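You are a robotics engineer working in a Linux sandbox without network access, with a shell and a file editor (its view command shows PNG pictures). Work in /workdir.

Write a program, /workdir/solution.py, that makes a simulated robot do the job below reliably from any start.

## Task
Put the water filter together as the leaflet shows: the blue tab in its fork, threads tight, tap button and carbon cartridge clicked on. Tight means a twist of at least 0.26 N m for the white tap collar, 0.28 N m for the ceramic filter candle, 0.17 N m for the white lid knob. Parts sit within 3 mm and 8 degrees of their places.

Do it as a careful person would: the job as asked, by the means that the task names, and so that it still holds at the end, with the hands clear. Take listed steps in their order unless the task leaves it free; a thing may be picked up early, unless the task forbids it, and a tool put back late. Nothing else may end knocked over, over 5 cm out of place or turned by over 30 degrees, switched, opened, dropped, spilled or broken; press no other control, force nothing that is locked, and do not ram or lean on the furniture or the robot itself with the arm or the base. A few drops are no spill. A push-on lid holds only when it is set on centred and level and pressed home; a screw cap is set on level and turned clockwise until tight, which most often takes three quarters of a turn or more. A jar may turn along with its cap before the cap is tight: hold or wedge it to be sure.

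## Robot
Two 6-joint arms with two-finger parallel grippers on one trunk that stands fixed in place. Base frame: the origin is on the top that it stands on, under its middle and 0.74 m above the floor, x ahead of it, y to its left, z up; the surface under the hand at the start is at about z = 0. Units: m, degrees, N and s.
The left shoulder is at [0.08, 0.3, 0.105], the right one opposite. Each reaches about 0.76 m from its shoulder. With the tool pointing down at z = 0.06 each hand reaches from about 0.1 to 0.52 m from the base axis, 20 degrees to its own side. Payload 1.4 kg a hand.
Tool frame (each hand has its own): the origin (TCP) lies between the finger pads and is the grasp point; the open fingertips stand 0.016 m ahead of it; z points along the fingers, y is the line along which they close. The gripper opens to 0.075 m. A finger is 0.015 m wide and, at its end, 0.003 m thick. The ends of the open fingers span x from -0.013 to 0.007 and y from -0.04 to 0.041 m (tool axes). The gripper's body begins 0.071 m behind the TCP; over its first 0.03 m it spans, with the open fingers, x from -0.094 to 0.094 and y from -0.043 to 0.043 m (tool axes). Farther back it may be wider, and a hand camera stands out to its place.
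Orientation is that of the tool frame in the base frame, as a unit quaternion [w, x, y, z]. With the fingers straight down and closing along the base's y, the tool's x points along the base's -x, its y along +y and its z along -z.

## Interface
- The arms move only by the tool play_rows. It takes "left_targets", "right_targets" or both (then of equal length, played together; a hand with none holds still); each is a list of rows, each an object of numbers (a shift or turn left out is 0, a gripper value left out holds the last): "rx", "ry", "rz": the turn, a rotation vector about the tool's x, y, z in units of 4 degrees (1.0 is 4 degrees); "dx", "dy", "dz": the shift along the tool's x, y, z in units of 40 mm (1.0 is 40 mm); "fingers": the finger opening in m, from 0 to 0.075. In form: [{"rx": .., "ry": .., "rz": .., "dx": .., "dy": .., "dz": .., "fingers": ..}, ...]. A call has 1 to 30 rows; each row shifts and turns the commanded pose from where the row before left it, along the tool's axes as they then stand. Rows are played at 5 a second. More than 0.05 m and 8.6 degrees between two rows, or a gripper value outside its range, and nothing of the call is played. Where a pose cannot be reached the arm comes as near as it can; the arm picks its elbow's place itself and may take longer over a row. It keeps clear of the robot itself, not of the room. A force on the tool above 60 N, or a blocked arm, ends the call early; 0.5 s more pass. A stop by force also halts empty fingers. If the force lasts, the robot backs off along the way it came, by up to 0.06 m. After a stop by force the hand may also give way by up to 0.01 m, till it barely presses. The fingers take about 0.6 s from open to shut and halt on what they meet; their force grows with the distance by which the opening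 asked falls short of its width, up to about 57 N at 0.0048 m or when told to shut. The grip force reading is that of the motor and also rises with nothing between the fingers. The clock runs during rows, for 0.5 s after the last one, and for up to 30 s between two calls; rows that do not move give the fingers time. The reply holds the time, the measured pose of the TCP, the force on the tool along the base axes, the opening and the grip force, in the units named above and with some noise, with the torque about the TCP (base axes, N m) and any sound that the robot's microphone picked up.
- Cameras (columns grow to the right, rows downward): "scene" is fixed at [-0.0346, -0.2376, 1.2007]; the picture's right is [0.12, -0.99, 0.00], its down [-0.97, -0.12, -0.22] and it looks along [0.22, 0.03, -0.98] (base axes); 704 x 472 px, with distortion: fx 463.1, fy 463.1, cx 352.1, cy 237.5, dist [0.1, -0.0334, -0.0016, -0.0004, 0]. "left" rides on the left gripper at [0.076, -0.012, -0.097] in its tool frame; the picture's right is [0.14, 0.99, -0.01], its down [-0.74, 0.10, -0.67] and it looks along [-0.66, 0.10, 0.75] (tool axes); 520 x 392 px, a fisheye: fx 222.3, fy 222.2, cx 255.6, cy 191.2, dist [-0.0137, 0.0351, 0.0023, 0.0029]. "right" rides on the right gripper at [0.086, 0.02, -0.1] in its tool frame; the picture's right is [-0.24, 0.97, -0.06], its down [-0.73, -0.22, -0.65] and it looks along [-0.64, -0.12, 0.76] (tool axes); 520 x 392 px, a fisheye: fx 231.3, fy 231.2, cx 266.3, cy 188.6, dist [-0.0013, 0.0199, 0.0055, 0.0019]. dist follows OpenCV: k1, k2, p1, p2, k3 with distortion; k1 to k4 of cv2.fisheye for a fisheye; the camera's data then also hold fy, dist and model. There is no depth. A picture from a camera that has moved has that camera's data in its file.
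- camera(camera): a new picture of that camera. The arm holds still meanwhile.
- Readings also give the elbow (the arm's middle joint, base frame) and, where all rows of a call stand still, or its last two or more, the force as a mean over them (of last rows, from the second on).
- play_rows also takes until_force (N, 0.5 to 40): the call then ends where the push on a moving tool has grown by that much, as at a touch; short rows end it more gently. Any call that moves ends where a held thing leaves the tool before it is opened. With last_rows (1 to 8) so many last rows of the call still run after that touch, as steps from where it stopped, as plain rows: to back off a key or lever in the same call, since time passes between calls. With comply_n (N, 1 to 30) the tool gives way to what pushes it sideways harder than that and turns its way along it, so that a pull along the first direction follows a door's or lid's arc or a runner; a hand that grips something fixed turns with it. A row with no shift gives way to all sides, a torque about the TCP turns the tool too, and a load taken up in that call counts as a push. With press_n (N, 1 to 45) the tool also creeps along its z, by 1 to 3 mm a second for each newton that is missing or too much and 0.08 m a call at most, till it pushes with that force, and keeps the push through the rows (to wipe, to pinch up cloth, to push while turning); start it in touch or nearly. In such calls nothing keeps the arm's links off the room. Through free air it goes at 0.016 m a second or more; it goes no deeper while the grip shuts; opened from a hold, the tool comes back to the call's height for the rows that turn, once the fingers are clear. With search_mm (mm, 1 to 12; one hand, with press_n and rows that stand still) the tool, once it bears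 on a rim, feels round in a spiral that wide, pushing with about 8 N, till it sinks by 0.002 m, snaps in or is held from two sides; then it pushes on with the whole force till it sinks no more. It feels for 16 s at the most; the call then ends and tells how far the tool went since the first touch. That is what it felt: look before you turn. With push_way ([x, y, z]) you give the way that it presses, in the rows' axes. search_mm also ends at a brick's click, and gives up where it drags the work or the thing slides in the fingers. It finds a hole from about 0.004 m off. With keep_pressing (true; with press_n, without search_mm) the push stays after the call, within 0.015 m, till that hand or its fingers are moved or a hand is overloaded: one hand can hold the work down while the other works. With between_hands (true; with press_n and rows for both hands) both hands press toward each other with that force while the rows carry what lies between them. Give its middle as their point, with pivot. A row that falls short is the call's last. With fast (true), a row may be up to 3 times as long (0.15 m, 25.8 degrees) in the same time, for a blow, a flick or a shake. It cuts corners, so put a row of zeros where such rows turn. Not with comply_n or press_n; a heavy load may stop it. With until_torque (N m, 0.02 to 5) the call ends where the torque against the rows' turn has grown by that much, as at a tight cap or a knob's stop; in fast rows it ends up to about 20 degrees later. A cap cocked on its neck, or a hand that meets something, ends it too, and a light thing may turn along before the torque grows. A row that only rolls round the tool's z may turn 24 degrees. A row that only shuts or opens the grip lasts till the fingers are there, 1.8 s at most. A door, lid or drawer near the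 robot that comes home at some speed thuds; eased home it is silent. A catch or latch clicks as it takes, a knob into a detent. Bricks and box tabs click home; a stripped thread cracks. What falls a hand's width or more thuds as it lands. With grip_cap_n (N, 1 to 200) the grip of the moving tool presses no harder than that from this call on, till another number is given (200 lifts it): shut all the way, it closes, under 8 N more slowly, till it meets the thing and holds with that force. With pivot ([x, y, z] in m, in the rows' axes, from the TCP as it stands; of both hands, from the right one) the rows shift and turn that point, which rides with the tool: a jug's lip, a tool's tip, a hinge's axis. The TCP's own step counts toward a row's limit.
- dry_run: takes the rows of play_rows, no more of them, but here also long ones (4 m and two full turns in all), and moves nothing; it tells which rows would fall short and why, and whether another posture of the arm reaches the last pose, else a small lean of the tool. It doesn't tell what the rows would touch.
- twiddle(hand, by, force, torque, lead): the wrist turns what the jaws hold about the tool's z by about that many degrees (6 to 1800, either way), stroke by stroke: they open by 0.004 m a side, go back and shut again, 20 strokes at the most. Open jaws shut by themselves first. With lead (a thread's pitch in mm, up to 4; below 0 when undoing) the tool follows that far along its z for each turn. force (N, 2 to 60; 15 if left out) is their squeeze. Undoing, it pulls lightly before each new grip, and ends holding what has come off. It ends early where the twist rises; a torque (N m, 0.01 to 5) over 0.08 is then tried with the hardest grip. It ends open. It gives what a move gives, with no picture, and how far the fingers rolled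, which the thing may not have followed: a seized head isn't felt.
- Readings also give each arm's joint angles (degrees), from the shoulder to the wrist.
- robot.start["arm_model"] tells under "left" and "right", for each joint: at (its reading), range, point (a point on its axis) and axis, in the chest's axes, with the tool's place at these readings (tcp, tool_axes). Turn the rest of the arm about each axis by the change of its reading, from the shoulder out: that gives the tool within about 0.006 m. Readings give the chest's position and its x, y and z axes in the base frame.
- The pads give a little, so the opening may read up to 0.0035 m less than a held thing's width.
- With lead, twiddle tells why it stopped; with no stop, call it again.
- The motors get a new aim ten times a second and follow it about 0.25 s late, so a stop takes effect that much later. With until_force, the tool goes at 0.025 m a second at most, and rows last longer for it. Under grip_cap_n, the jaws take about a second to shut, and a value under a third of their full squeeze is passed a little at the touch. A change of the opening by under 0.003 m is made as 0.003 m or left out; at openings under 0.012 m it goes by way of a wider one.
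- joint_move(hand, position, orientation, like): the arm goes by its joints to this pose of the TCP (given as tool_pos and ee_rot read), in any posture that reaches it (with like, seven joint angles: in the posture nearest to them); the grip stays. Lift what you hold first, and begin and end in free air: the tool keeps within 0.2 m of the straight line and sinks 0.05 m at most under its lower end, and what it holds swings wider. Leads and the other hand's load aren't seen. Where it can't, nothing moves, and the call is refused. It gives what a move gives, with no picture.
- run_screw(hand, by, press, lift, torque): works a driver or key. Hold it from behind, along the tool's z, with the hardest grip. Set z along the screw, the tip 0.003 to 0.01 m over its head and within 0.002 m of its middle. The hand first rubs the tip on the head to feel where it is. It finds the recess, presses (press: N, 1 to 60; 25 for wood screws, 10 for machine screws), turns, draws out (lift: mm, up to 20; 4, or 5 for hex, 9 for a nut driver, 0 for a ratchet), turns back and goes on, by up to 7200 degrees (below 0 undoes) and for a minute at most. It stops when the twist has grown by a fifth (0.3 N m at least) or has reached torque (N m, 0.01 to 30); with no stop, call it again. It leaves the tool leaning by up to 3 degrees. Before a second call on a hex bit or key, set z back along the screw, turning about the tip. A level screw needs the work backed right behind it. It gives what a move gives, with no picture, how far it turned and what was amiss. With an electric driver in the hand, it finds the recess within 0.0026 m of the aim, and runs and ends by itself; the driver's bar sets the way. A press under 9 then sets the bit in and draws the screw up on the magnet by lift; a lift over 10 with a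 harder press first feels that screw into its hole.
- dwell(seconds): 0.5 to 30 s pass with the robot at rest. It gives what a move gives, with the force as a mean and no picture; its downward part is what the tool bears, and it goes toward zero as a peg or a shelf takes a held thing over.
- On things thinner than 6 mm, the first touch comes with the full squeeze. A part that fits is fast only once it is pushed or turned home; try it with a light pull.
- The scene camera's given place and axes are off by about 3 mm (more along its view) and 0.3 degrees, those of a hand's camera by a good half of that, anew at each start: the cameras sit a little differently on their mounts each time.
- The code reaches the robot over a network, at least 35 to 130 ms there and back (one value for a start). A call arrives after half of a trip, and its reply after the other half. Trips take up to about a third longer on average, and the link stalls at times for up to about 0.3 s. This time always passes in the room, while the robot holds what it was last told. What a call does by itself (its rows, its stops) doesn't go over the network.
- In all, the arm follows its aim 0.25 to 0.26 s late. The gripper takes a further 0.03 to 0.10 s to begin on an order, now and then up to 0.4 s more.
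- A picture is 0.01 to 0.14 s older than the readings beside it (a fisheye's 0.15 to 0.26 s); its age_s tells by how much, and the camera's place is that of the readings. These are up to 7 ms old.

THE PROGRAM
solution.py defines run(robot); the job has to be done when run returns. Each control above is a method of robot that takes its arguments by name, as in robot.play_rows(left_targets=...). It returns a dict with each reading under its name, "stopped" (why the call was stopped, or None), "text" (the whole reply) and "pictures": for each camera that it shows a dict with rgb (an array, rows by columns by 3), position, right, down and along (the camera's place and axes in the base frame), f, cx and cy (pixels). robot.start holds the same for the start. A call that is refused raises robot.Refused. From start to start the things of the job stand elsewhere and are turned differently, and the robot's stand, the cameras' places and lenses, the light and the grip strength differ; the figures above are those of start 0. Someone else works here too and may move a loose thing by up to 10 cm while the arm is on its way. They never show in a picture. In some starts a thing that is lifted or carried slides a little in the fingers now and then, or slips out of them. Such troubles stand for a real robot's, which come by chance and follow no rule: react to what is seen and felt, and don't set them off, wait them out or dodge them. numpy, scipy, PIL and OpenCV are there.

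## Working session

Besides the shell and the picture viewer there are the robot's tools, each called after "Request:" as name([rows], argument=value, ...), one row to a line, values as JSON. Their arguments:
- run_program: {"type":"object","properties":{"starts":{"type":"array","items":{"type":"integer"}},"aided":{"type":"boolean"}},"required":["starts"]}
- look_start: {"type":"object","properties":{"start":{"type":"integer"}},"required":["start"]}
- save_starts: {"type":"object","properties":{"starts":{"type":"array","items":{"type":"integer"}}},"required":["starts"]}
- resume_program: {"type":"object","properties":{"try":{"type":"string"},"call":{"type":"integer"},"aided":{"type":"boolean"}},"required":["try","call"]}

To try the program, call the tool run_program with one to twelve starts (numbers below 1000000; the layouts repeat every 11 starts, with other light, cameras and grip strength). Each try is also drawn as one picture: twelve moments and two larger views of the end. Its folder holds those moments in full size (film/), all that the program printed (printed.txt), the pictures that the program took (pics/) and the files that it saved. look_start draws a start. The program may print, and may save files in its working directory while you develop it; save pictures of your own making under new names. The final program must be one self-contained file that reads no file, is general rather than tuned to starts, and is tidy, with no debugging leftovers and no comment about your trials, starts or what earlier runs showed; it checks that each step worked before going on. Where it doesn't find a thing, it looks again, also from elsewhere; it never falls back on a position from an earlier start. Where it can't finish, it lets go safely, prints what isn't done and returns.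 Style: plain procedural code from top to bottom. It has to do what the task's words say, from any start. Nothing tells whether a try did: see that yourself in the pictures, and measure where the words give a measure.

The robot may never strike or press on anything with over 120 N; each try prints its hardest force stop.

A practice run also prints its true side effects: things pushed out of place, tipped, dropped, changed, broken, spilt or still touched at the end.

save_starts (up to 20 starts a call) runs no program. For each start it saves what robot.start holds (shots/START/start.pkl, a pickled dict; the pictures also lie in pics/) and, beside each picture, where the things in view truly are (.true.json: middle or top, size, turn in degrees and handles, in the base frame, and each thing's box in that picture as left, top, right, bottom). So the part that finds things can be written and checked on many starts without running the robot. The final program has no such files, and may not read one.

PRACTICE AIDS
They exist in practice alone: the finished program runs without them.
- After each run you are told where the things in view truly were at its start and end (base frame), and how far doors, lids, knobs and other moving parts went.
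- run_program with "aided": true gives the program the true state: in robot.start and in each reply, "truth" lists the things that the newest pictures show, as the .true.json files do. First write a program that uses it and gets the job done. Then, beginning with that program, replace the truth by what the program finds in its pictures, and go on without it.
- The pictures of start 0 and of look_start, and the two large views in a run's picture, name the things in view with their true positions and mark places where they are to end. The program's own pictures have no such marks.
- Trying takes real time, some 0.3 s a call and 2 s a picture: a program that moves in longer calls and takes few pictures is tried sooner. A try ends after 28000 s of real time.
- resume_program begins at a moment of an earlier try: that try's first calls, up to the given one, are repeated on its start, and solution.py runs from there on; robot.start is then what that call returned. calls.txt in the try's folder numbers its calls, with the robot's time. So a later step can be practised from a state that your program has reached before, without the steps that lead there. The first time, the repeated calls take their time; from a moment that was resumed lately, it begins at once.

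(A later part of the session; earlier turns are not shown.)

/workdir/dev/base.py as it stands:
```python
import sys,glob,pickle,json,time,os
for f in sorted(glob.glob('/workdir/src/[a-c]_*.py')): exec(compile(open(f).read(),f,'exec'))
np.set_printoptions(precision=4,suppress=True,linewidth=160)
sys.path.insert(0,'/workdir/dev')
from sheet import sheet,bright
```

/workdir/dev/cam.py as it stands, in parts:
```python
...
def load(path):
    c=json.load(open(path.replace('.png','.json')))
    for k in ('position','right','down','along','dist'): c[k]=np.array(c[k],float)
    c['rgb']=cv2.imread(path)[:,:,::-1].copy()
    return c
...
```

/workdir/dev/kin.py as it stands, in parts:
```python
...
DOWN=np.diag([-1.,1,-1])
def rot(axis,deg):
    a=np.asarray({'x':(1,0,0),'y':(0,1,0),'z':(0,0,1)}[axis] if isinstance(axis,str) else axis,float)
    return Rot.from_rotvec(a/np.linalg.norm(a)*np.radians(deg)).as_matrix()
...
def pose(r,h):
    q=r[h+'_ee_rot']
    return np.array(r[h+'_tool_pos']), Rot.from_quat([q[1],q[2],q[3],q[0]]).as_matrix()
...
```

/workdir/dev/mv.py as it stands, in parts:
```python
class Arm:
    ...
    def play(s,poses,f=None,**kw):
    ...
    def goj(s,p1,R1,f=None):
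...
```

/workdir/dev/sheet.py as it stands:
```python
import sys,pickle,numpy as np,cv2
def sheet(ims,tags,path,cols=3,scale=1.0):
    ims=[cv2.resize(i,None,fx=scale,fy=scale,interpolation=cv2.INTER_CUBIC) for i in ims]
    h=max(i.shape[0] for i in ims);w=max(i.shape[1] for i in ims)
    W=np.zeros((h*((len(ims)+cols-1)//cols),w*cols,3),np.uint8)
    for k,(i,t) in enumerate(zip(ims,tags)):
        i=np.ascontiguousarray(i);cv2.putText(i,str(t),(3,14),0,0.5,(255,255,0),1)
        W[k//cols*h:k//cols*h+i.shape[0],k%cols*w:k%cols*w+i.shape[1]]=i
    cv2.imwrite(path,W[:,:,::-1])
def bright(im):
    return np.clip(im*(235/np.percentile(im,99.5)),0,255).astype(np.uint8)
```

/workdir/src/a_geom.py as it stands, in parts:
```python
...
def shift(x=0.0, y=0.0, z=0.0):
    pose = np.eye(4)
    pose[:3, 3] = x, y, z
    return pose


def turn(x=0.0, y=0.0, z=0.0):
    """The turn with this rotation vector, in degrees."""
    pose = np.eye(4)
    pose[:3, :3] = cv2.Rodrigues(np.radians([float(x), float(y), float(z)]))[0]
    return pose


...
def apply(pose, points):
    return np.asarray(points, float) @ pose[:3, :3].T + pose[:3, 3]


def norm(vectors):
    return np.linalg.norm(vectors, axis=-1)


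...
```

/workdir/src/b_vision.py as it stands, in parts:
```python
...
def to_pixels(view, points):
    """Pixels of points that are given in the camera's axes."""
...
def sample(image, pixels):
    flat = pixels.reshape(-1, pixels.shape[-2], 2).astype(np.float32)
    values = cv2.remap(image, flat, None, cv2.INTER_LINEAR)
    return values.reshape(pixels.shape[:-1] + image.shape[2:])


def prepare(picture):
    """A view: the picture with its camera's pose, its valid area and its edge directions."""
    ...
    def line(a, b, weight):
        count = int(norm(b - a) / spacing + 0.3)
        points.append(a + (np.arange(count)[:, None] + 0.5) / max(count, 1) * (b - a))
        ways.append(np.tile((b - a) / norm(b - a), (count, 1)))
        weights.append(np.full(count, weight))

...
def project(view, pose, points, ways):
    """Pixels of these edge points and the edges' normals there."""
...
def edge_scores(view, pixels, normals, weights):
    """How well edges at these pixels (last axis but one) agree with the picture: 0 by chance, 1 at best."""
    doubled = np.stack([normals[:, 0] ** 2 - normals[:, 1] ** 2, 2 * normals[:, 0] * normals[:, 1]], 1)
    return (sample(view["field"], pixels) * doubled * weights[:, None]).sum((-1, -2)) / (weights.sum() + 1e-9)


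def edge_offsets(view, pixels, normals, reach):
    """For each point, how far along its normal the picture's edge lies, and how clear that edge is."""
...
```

View /tmp/m0.png

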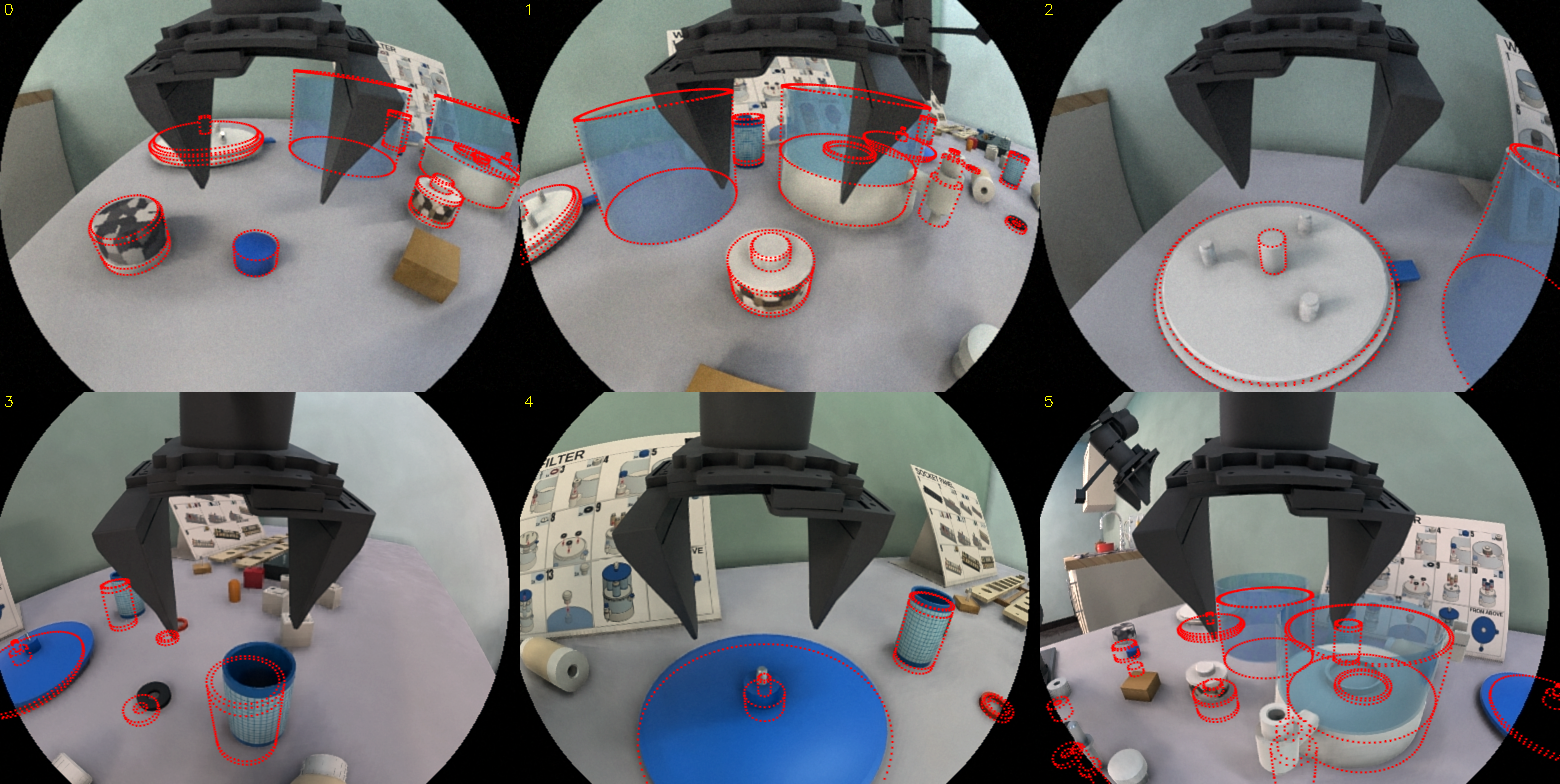

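```bash
cd /workdir; cat dev/kin.py dev/mv.py > solution.py; cat >> solution.py <<'E'
import json,pickle
def run(robot):
    log=[]
    def shot(h,tag):
        robot.dwell(seconds=0.5)
        r=robot.camera(camera=h);r['tag']=tag;log.append(r)
    A=Arm(robot,'right',robot.start);B=Arm(robot,'left',robot.start)
    A.goj([0.35,-0.3,0.28],rot('y',-45)@DOWN);B.goj([0.35,0.3,0.28],rot('y',-45)@DOWN)
    # left gripper level, right camera looks at it
    Rl=rot('z',-45)@rot('y',-90)@DOWN
    pl=np.array([0.42,-0.03,0.33])
    A.goj(np.array([0.29,-0.06,0.40]),rot('z',45)@rot('y',-60)@DOWN)
    for roll in [0,90,-90,45]:
        R=Rl@rot('z',roll); p=pl+Rl@[-0.044,0,0]+R@[0.044,0,0]
        B.goj(p,R,f=0.075);shot('right',f'roll{roll}')
        if roll in(0,90):
            for f in (0.04,0.02,0.0):
                B.play([(B.p,B.R)]*3,f=f);shot('right',f'roll{roll} {f}')
                if roll==0: shot('left',f'own {f}')
    for f in (0.06,0.04,0.02,0.0):
        A.play([(A.p,A.R)]*3,f=f);shot('right',f'own {f}')
    pickle.dump(log,open('log.pkl','wb'))
E
```

```text
(no output)
```

Request:
run_program(starts=[1], aided=true)

```text
start 1: the program ran to its end; ended at 56 s after 51 calls; force stops 0; side effects: none; picture: runs/007_start1/film.png
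truly, at the start (base frame, m): filter base middle [0.375, -0.085, 0.055], turned -92.0 degrees; red tap seal middle [0.402, -0.522, -0.007], turned -153.0 degrees; tap spindle middle [0.152, 0.049, 0.021], turned 112.0 degrees; mineral stone cartridge middle [0.315, 0.079, 0.011], turned -59.0 degrees; candle deck middle [0.494, 0.333, 0.013], turned -74.0 degrees; black rubber washer middle [0.318, -0.426, -0.007], turned -156.0 degrees; blue mesh sleeve middle [0.539, 0.001, 0.025], turned -160.0 degrees; black rubber washer middle [0.121, 0.121, -0.007], turned 76.0 degrees; blue mesh sleeve middle [0.228, -0.465, 0.025], turned 158.0 degrees; black rubber washer middle [0.189, -0.243, -0.007], turned 2.0 degrees; blue mesh sleeve middle [0.496, -0.498, 0.025], turned 3.0 degrees; clear upper tank middle [0.477, 0.133, 0.049], turned -70.0 degrees; blue filter lid middle [0.481, -0.332, 0.014], turned -141.0 degrees; white tap collar middle [0.118, 0.215, 0.001], turned 51.0 degrees; blue tap button middle [0.26, 0.262, 0.0], turned -105.0 degrees; black carbon cartridge middle [0.263, 0.35, 0.005], turned 139.0 degrees
truly, at the end (base frame, m): filter base middle [0.375, -0.085, 0.055], turned -92.0 degrees; red tap seal middle [0.402, -0.522, -0.007], turned -153.0 degrees; tap spindle middle [0.152, 0.049, 0.021], turned 112.0 degrees; mineral stone cartridge middle [0.315, 0.079, 0.011], turned -59.0 degrees; candle deck middle [0.494, 0.333, 0.013], turned -74.0 degrees; black rubber washer middle [0.318, -0.426, -0.007], turned -156.0 degrees; blue mesh sleeve middle [0.539, 0.001, 0.025], turned -160.0 degrees; black rubber washer middle [0.121, 0.121, -0.007], turned 76.0 degrees; blue mesh sleeve middle [0.228, -0.465, 0.025], turned 158.0 degrees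; black rubber washer middle [0.189, -0.243, -0.007], turned 2.0 degrees; blue mesh sleeve middle [0.496, -0.498, 0.025], turned 3.0 degrees; clear upper tank middle [0.477, 0.133, 0.049], turned -70.0 degrees; blue filter lid middle [0.481, -0.332, 0.014], turned -141.0 degrees; white tap collar middle [0.118, 0.215, 0.001], turned 51.0 degrees; blue tap button middle [0.26, 0.262, 0.0], turned -105.0 degrees; black carbon cartridge middle [0.263, 0.35, 0.005], turned 139.0 degrees
```

```bash
cd /workdir; python3 -c "
import sys,glob; sys.path.insert(0,'dev')
from sheet import *
L=pickle.load(open(sorted(glob.glob('runs/*/log.pkl'))[-1],'rb'))
print([(i,r['tag'],r['left_opening'],r['right_opening']) for i,r in enumerate(L)])
S=[L[i] for i in [0,1,5,7,10,11,2,4,6,12,14,15]]
sheet([bright(list(r['pictures'].values())[0]['rgb'][::-1,::-1]) for r in S],[r['tag'] for i,r in enumerate(S)],f'/tmp/m0.png')
"
```

```text
Traceback (most recent call last):
  File "<string>", line 5, in <module>
    print([(i,r['tag'],r['left_opening'],r['right_opening']) for i,r in enumerate(L)])
                       ~^^^^^^^^^^^^^^^^
KeyError: 'left_opening'
```

View /tmp/m0.png

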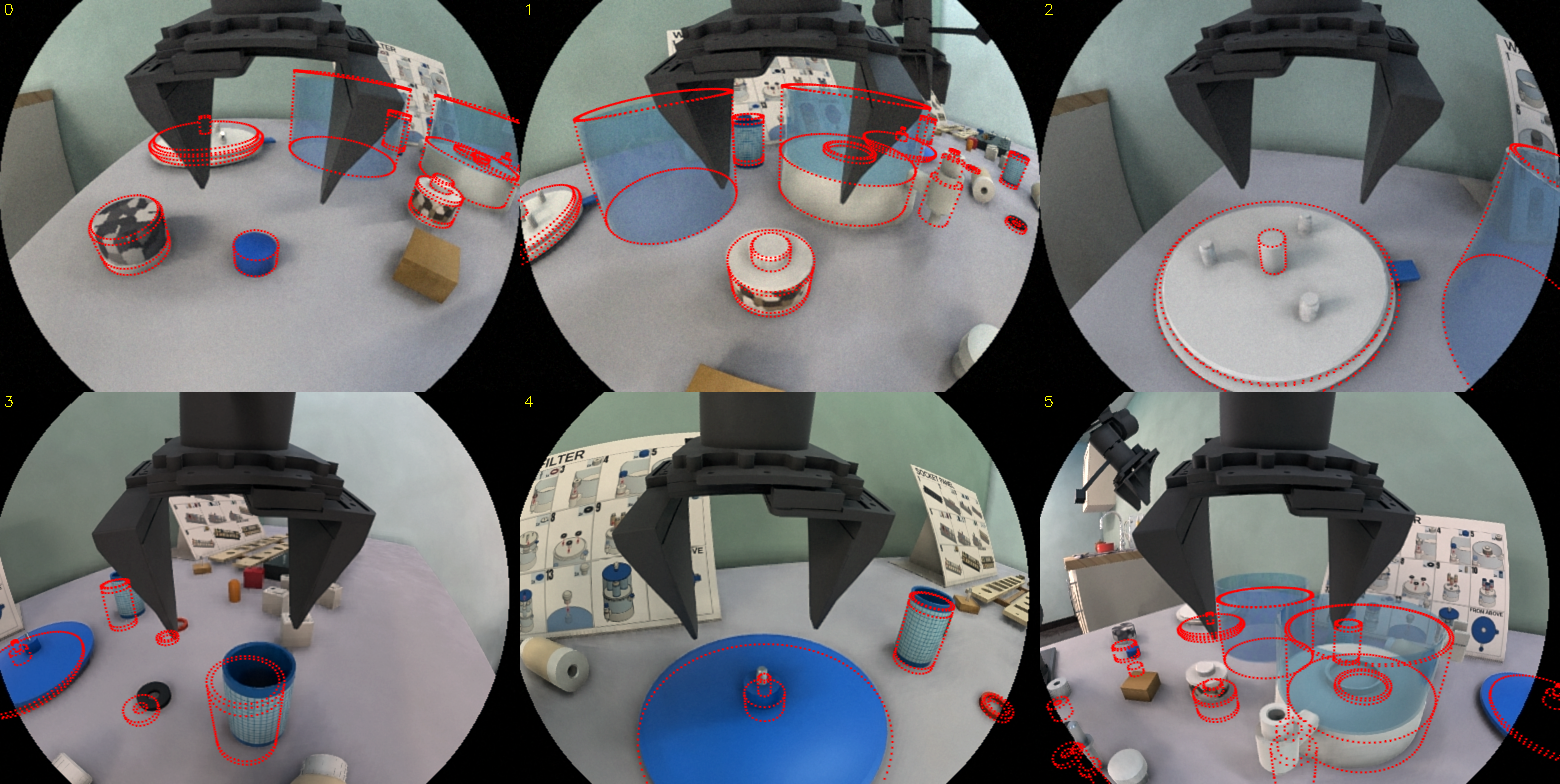

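```bash
cd /workdir; python3 -c "
import sys,glob; sys.path.insert(0,'dev')
from sheet import *
L=pickle.load(open(sorted(glob.glob('runs/*/log.pkl'))[-1],'rb'))
print(L[0].keys(),L[0]['text'],[(i,r['tag']) for i,r in enumerate(L)])
S=[L[i] for i in [0,1,2,7,10,11,12,6,15]]
sheet([bright(list(r['pictures'].values())[0]['rgb'][::-1,::-1]) for r in S],[r['tag'] for i,r in enumerate(S)],f'/tmp/m0.png')
"
```

```text
dict_keys(['stopped', 'text', 'taken', 'truth', 'pictures', 'tag']) taken [(0, 'roll0'), (1, 'roll0 0.04'), (2, 'own 0.04'), (3, 'roll0 0.02'), (4, 'own 0.02'), (5, 'roll0 0.0'), (6, 'own 0.0'), (7, 'roll90'), (8, 'roll90 0.04'), (9, 'roll90 0.02'), (10, 'roll90 0.0'), (11, 'roll-90'), (12, 'roll45'), (13, 'own 0.06'), (14, 'own 0.04'), (15, 'own 0.02'), (16, 'own 0.0')]
```

View /tmp/m0.png

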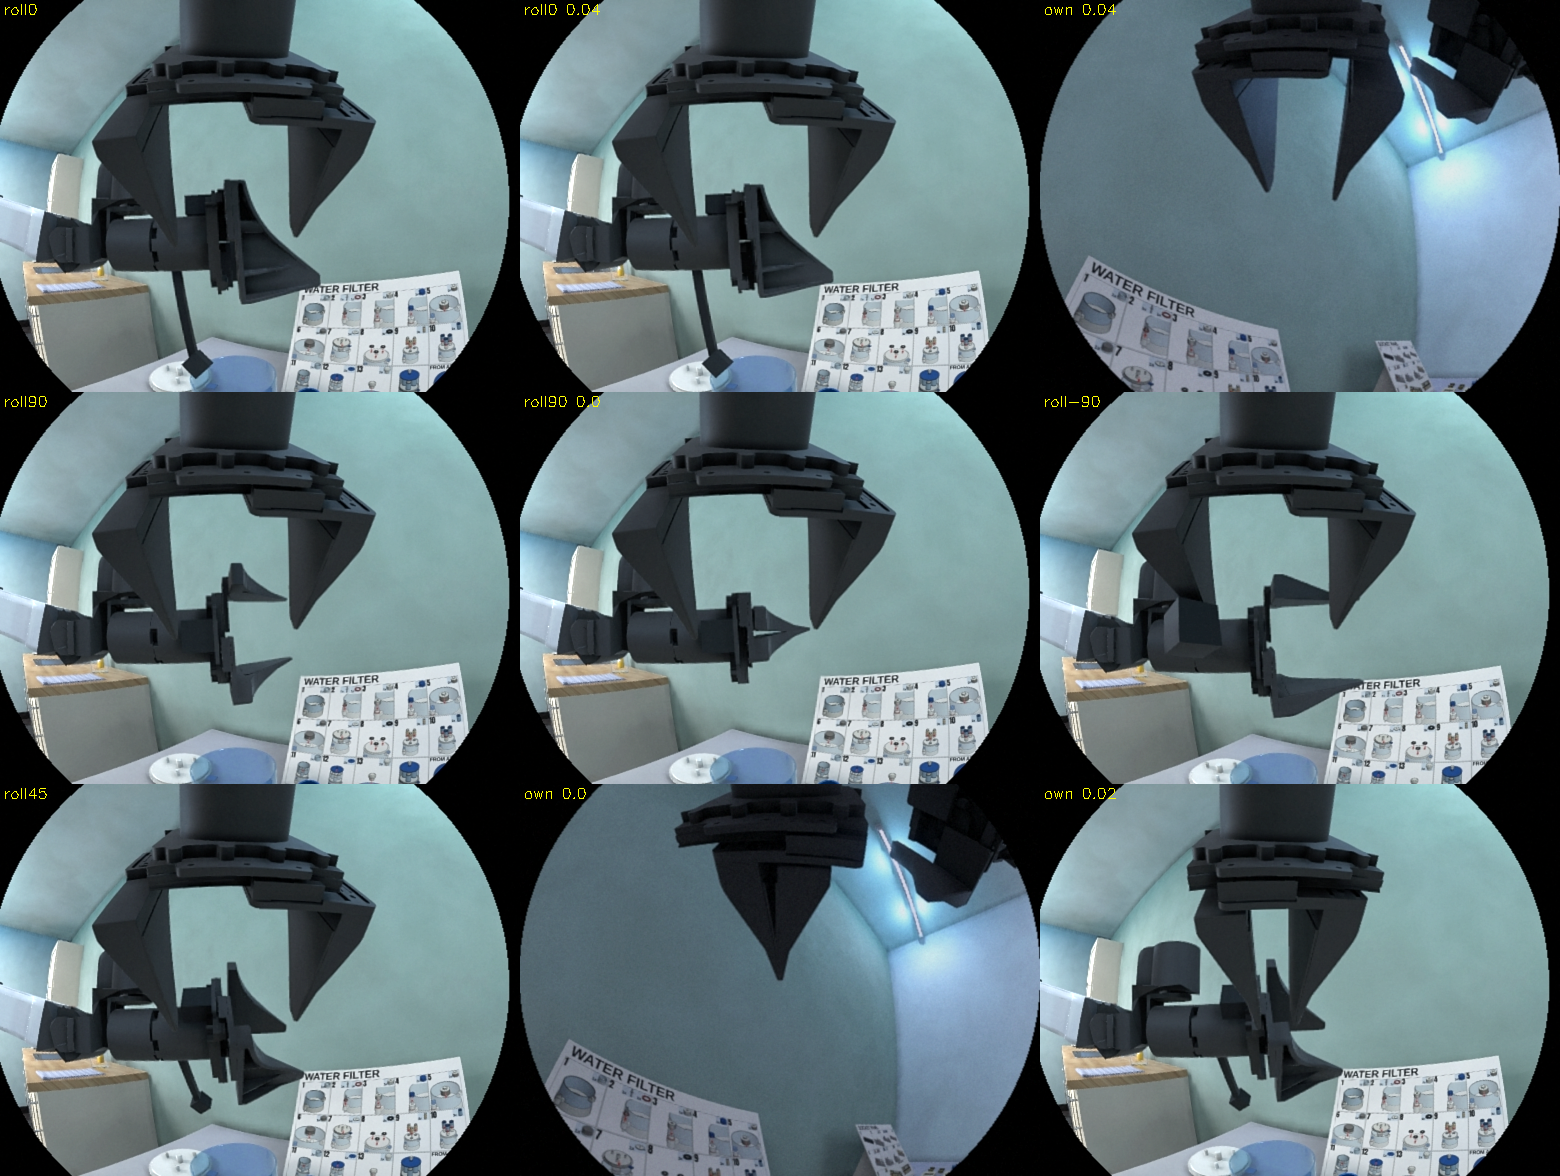

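```bash
cd /workdir; cat > /tmp/t.py <<'E'
exec(open('/workdir/dev/base.py').read())
L=pickle.load(open('runs/007_start1/log.pkl','rb'))
DOWN=turn(y=180)
Rl=shift(0.42,-0.03,0.33)@turn(z=-45)@turn(y=-90)@DOWN
ims=[]
for i,roll,plane in [(5,0,'y0'),(7,90,'x-40'),(11,-90,'x5'),(10,90,'x-40')]:
    v=prepare(L[i]['pictures']['right'])
    T=Rl@shift(-.044)@turn(z=roll)@shift(.044)
    a,b=np.meshgrid(np.arange(-190,40,0.3),np.arange(-120,110,0.3))
    if plane[0]=='y': P=np.stack([b,0*a+float(plane[1:]),a],-1)
    else: P=np.stack([0*a+float(plane[1:]),b,a],-1)
    im=sample(v['rgb'],to_pixels(v,apply(inv(v['pose'])@T,P*MM)))
    im=np.ascontiguousarray(np.clip(im**0.6*255,0,255).astype(np.uint8))
    for k in range(-180,40,20):
        x=int((k+190)/.3);cv2.line(im,(x,0),(x,800),(255,0,0),1);cv2.putText(im,str(k),(x,760),0,.4,(255,255,0))
    for k in range(-120,110,20):
        x=int((k+120)/.3);cv2.line(im,(0,x),(800,x),(255,0,0),1);cv2.putText(im,str(k),(0,x),0,.4,(255,255,0))
    ims.append(im)
sheet(ims,range(9),'/tmp/m0.png',2)
E
python3 /tmp/t.py
```

```text
(no output)
```

View /tmp/m0.png

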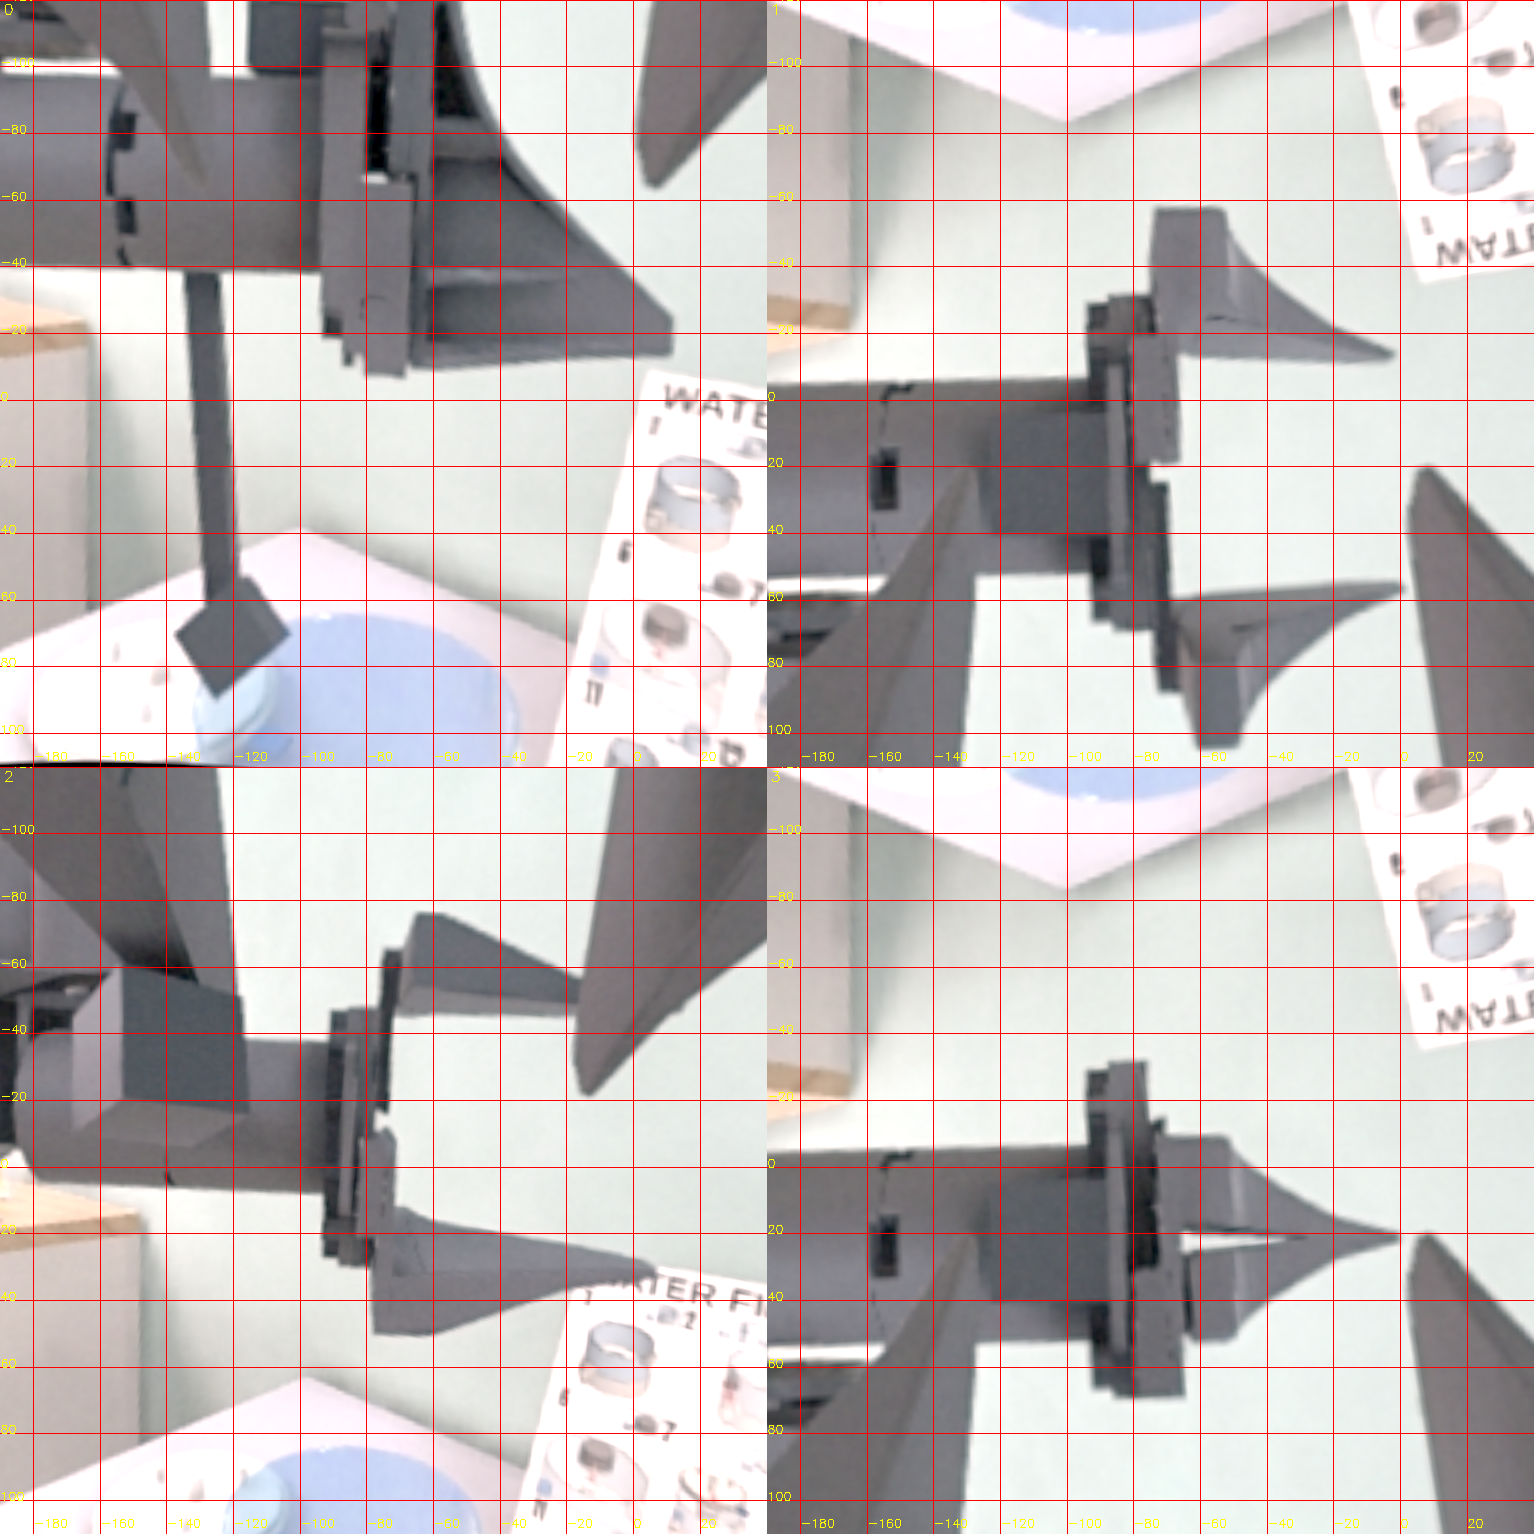

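```bash
cd /workdir; cat >> src/b_vision.py <<'E'


def pixel_slopes(view, place, values, points):
    """How the pixels of these points move with each value that place turns into a pose."""
    back = inv(view["pose"])
    here = to_pixels(view, apply(back @ place(values), points))
    return np.stack([to_pixels(view, apply(back @ place(values + 1e-3 * step), points)) - here
                     for step in np.eye(len(values))], -1) * 1e3


def refine(view, edges, place, values, reaches):
    """Draws the edges onto the picture's. Returns the values, their covariance and the score."""
    points, ways, weights = edges
    for reach in reaches:
        pixels, normals = project(view, place(values), points, ways)
        offsets, clear = edge_offsets(view, pixels, normals, reach)
        slopes = np.einsum("ni,nik->nk", normals, pixel_slopes(view, place, values, points))
        step = np.zeros(len(values))
        for width in (1.0, 0.5, 0.3, 0.3):
            trust = clear * weights / (1 + ((offsets - slopes @ step) / (width * reach)) ** 2) ** 2 / 0.8 ** 2
            information = slopes.T @ (slopes * trust[:, None]) + np.eye(len(values))
            step = np.linalg.solve(information, slopes.T @ (trust * offsets) - values)
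        values = values + step
    pixels, normals = project(view, place(values), points, ways)
    weights = weights * (sample(view["valid"], pixels[None])[0] > 0)
    return values, np.linalg.inv(information), float(edge_scores(view, pixels[None], normals, weights)[0])


def search(view, edges, place, count, tries=5):
    """The best fit of the edges. place turns count values, each 0 +- 1 beforehand, into a pose."""
    points, ways, weights = edges
    pixels, normals = project(view, place(np.zeros(count)), points, ways)
    some = np.flatnonzero(sample(view["valid"], pixels[None])[0] > 0)
    if len(some) < 8:
        return np.zeros(count), np.eye(count), 0.0
    some = some[::len(some) // 260 + 1]
    slopes = pixel_slopes(view, place, np.zeros(count), points[some])
    _, sizes, axes = np.linalg.svd(slopes.reshape(-1, count), full_matrices=False)
    sizes = sizes[:3] / np.sqrt(len(some))
    halves = [min(int(3 * size / step), most) for size, step, most in zip(sizes, (1.3, 1.3, 2.5), (32, 24, 3))]
    grid = np.stack(np.meshgrid(*[np.linspace(-3, 3, 2 * n + 1) * (n > 0) for n in halves], indexing="ij"), -1)
    guesses = grid.reshape(-1, len(halves)) @ axes[:3]
    moved = pixels[some] + (guesses @ slopes.reshape(-1, count).T).reshape(len(guesses), -1, 2)
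    merit = edge_scores(view, moved, normals[some], weights[some]) - 0.005 * (guesses ** 2).sum(1)
    peaks = np.flatnonzero(ndimage.maximum_filter(merit.reshape(grid.shape[:-1]), 3).ravel() == merit)
    peaks = peaks[np.argsort(-merit[peaks])[:tries]]
    fits = [refine(view, edges, place, guesses[i], (3.5, 3, 2.5, 2, 1.5))
            for i in peaks if i == peaks[0] or merit[i] > 0.5 * merit[peaks[0]]]
    return max(fits, key=lambda fit: fit[2] - 0.005 * fit[0] @ fit[0])
E
cat > /tmp/t.py <<'E'
exec(open('/workdir/dev/base.py').read())
def qpose(r,h):
    q=r[h+'_ee_rot'];T=shift(*r[h+'_tool_pos']);T[:3,:3]=Rotation.from_quat([q[1],q[2],q[3],q[0]]).as_matrix();return T
ims=[];tags=[]
for s,h in [(0,'left'),(3,'right'),(5,'left'),(8,'right')]:
    st=pickle.load(open(f'shots/{s}/start.pkl','rb'))
    v=prepare(st['pictures'][h]);T=qpose(st,h);print(st[h+'_opening'])
    im=np.clip(v['rgb']**0.5*230,0,255).astype(np.uint8);z=3
    im=cv2.resize(im,None,fx=z,fy=z,interpolation=cv2.INTER_CUBIC)
    for sg in (1,-1):
        for a,b in [((7,0,16),(-3,0,16)),((7,1.5,16),(10,26,-52)),((-3,0,16),(-57,1.5,-35)),((7,0,16),(10,2.5,-66)),((10,26,-52),(10,26,-66))]:
            P=np.linspace(a,b,20);P[:,1]=sg*(P[:,1]+37.5)
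            u=to_pixels(v,apply(inv(v['pose'])@T,P*MM))
            for x in u: cv2.circle(im,tuple(np.round((x+.5)*z).astype(int).tolist()),2,(255,0,0),-1)
    ims.append(im[150*z:392*z,120*z:420*z])
sheet(ims,range(9),'/tmp/m0.png',2,0.85)
E
python3 /tmp/t.py
```

```text
0.075
0.0749
0.075
0.075
```

View /tmp/m0.png

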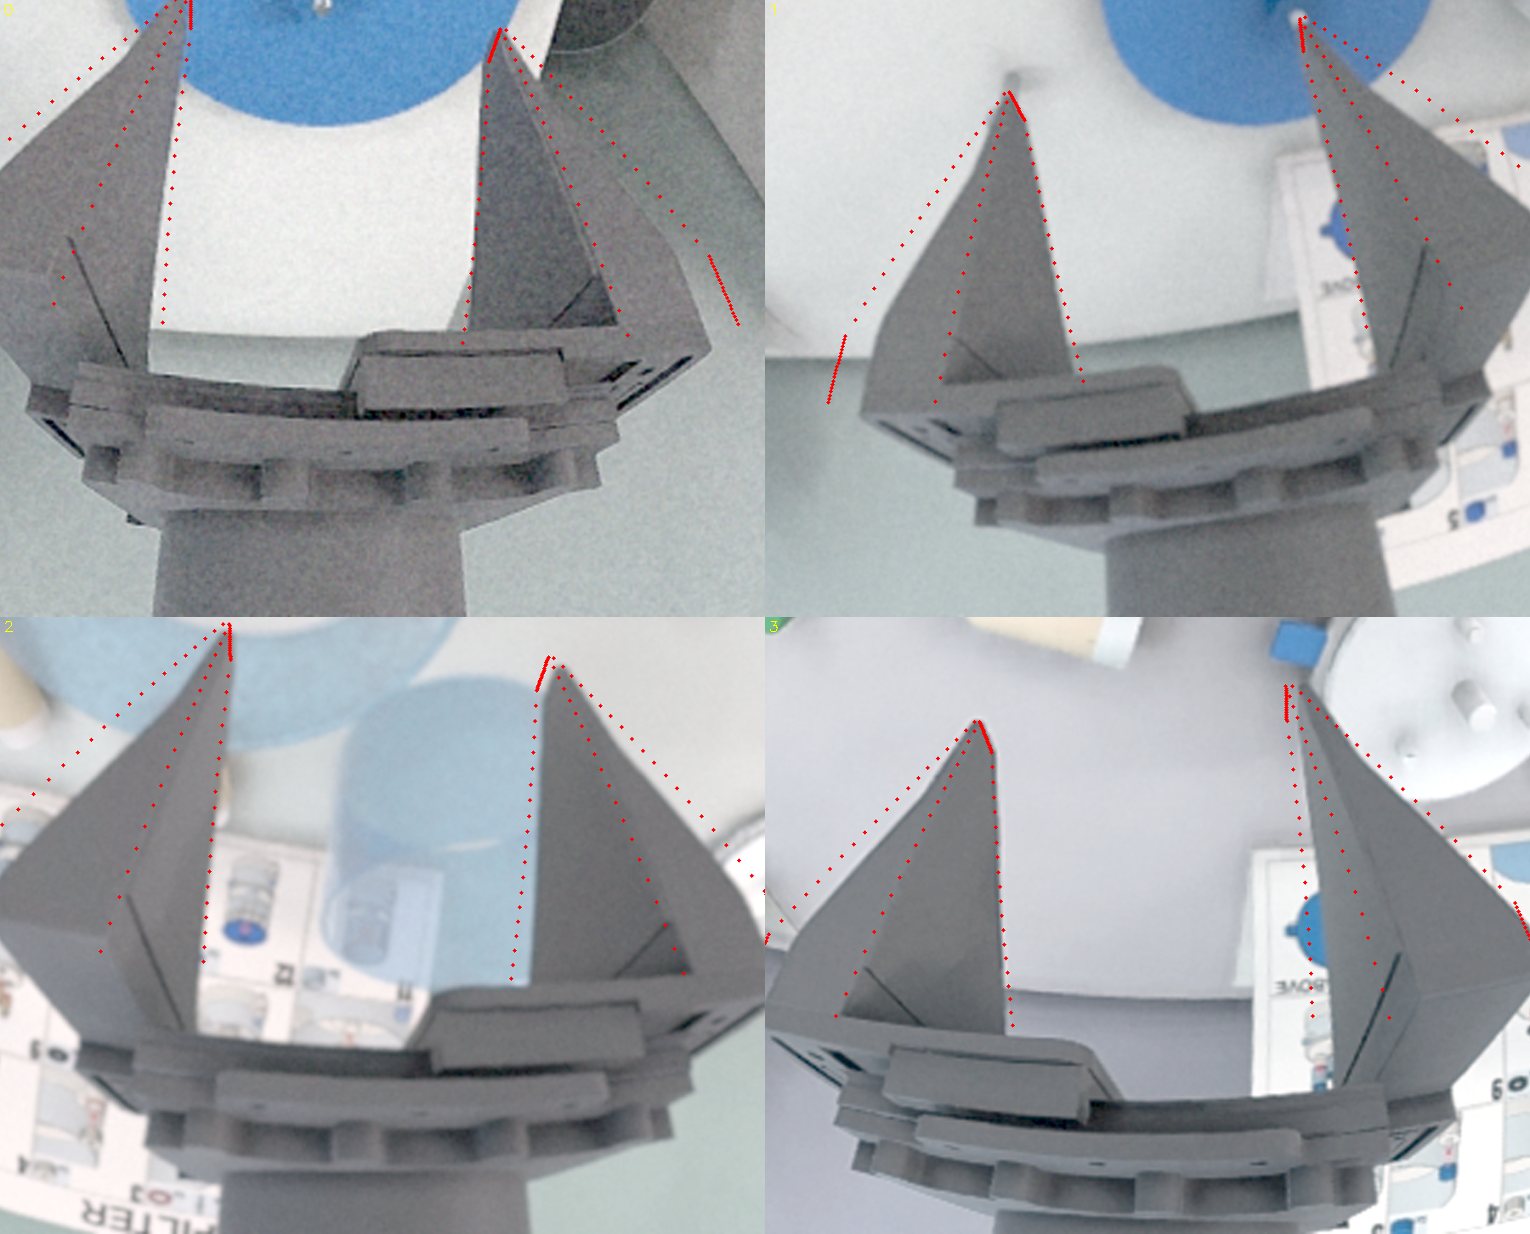

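```bash
cd /workdir; cat >> dev/base.py <<'E'
def qpose(r,h):
    q=r[h+'_ee_rot'];T=shift(*r[h+'_tool_pos']);T[:3,:3]=Rotation.from_quat([q[1],q[2],q[3],q[0]]).as_matrix();return T
E
cat > /tmp/t.py <<'E'
exec(open('/workdir/dev/base.py').read())
V=[]
for s in range(20):
  st=pickle.load(open(f'shots/{s}/start.pkl','rb'))
  for h in ('left','right'):
    V.append((prepare(st['pictures'][h]),qpose(st,h),s,h))
P0=np.array([(-57,2,-35),(-3,0,16),(7,0,16),(7,1.5,16),(8,6,-8),(10,22,-50)],float)
segs=[(0,1,22),(1,2,3),(2,3,1),(3,4,8),(4,5,16)]
def edges(P):
    pts=[];ws=[]
    for sg in (1,-1):
        for a,b,n in segs:
            t=(np.arange(n)+.5)/n
            if a==0: t=0.15+0.85*t
            if a==4: t=0.9*t
            Q=P[a]+t[:,None]*(P[b]-P[a]);w=np.tile((P[b]-P[a])/norm(P[b]-P[a]),(n,1))
            Q[:,1]=sg*(Q[:,1]+37.5);w[:,1]*=sg;pts.append(Q*MM);ws.append(w)
    p=np.concatenate(pts);return p,np.concatenate(ws),np.ones(len(p))
P=P0.copy()
for it in range(5):
    H=np.eye(18)/3**2;b=-(P-P0).ravel()/9;offs=[]
    e=edges(P)
    for v,T,s,h in V:
        place=lambda x:T@shift(*(x*1.3*MM))
        x,C,sc=search(v,e,place,3);offs.append(np.r_[x*1.3,sc])
        px,n=project(v,place(x),e[0],e[1]);o,c=edge_offsets(v,px,n,2)
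        w=c/(1+(o/.7)**2)**2/.5**2
        Jx=np.einsum('ni,nik->nk',n,pixel_slopes(v,place,x,e[0]))
        Jp=np.stack([((project(v,place(x),*edges(P+1e-2*d.reshape(6,3))[:2])[0]-px)*n).sum(1)*100 for d in np.eye(18)],1)
        A=np.linalg.inv(Jx.T@(Jx*w[:,None])+np.eye(3));B=Jp.T@(Jx*w[:,None])
        H+=Jp.T@(Jp*w[:,None])-B@A@B.T;b+=Jp.T@(w*o)-B@A@(Jx.T@(w*o)-x)
    P+=np.linalg.solve(H,b).reshape(6,3);offs=np.array(offs)
    print(P.round(2).tolist(),offs.mean(0),offs.std(0))
print(offs.round(2)[:12], np.sqrt(np.diag(C))*1.3)
E
python3 /tmp/t.py
```

```text
[[-56.54, 2.3, -35.48], [-3.19, -0.69, 13.31], [6.45, -0.01, 14.95], [6.3, 1.46, 14.52], [7.51, 7.09, -13.21], [7.67, 22.29, -50.01]] [-1.3175  0.285  -1.0432  0.8581] [1.3051 1.2159 1.2066 0.0416]
[[-54.86, 2.24, -37.33], [-3.66, -0.77, 13.14], [5.55, -0.01, 14.93], [7.24, 1.74, 15.13], [7.25, 7.06, -12.71], [7.26, 22.54, -49.79]] [ 0.0061  0.2996 -0.2707  0.911 ] [1.3947 1.2135 1.3468 0.0313]
[[-53.56, 2.15, -38.49], [-4.36, -0.69, 13.29], [7.04, 0.2, 15.58], [7.06, 2.35, 13.99], [7.05, 7.19, -12.5], [7.04, 22.74, -49.7]] [ 0.0814  0.2844 -0.2447  0.932 ] [1.4521 1.2202 1.4383 0.0308]
[[-52.8, 2.05, -38.99], [-4.58, -0.73, 13.2], [6.35, 0.09, 15.23], [7.08, 2.18, 15.16], [7.08, 7.13, -12.44], [7.05, 22.71, -49.7]] [ 0.0189  0.2782 -0.1432  0.9337] [1.4767 1.222  1.4757 0.0305]
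[[-52.63, 2.06, -39.04], [-4.87, -0.72, 13.14], [6.44, 0.1, 15.42], [7.02, 2.37, 14.38], [7.04, 7.15, -12.39], [7.0, 22.76, -49.68]] [-0.0105  0.2784 -0.0654  0.938 ] [1.4833 1.223  1.5001 0.0315]
[[-0.17 -1.3   1.06  0.79]
 [-0.11 -1.1   0.49  0.96]
 [-1.49  0.46  0.77  0.94]
 [-0.6   0.76  1.01  0.96]
 [ 1.3   1.92 -0.25  0.98]
 [ 1.04  1.07  1.36  0.94]
 [ 1.05  0.94 -1.42  0.94]
 [-1.99 -0.43  1.99  0.9 ]
 [ 0.56 -1.52  0.26  0.96]
 [ 0.49 -1.36 -1.48  0.96]
 [ 0.06  1.44 -1.48  0.95]
 [ 2.54  2.54 -1.    0.95]] [0.1384 0.0733 0.353 ]
```

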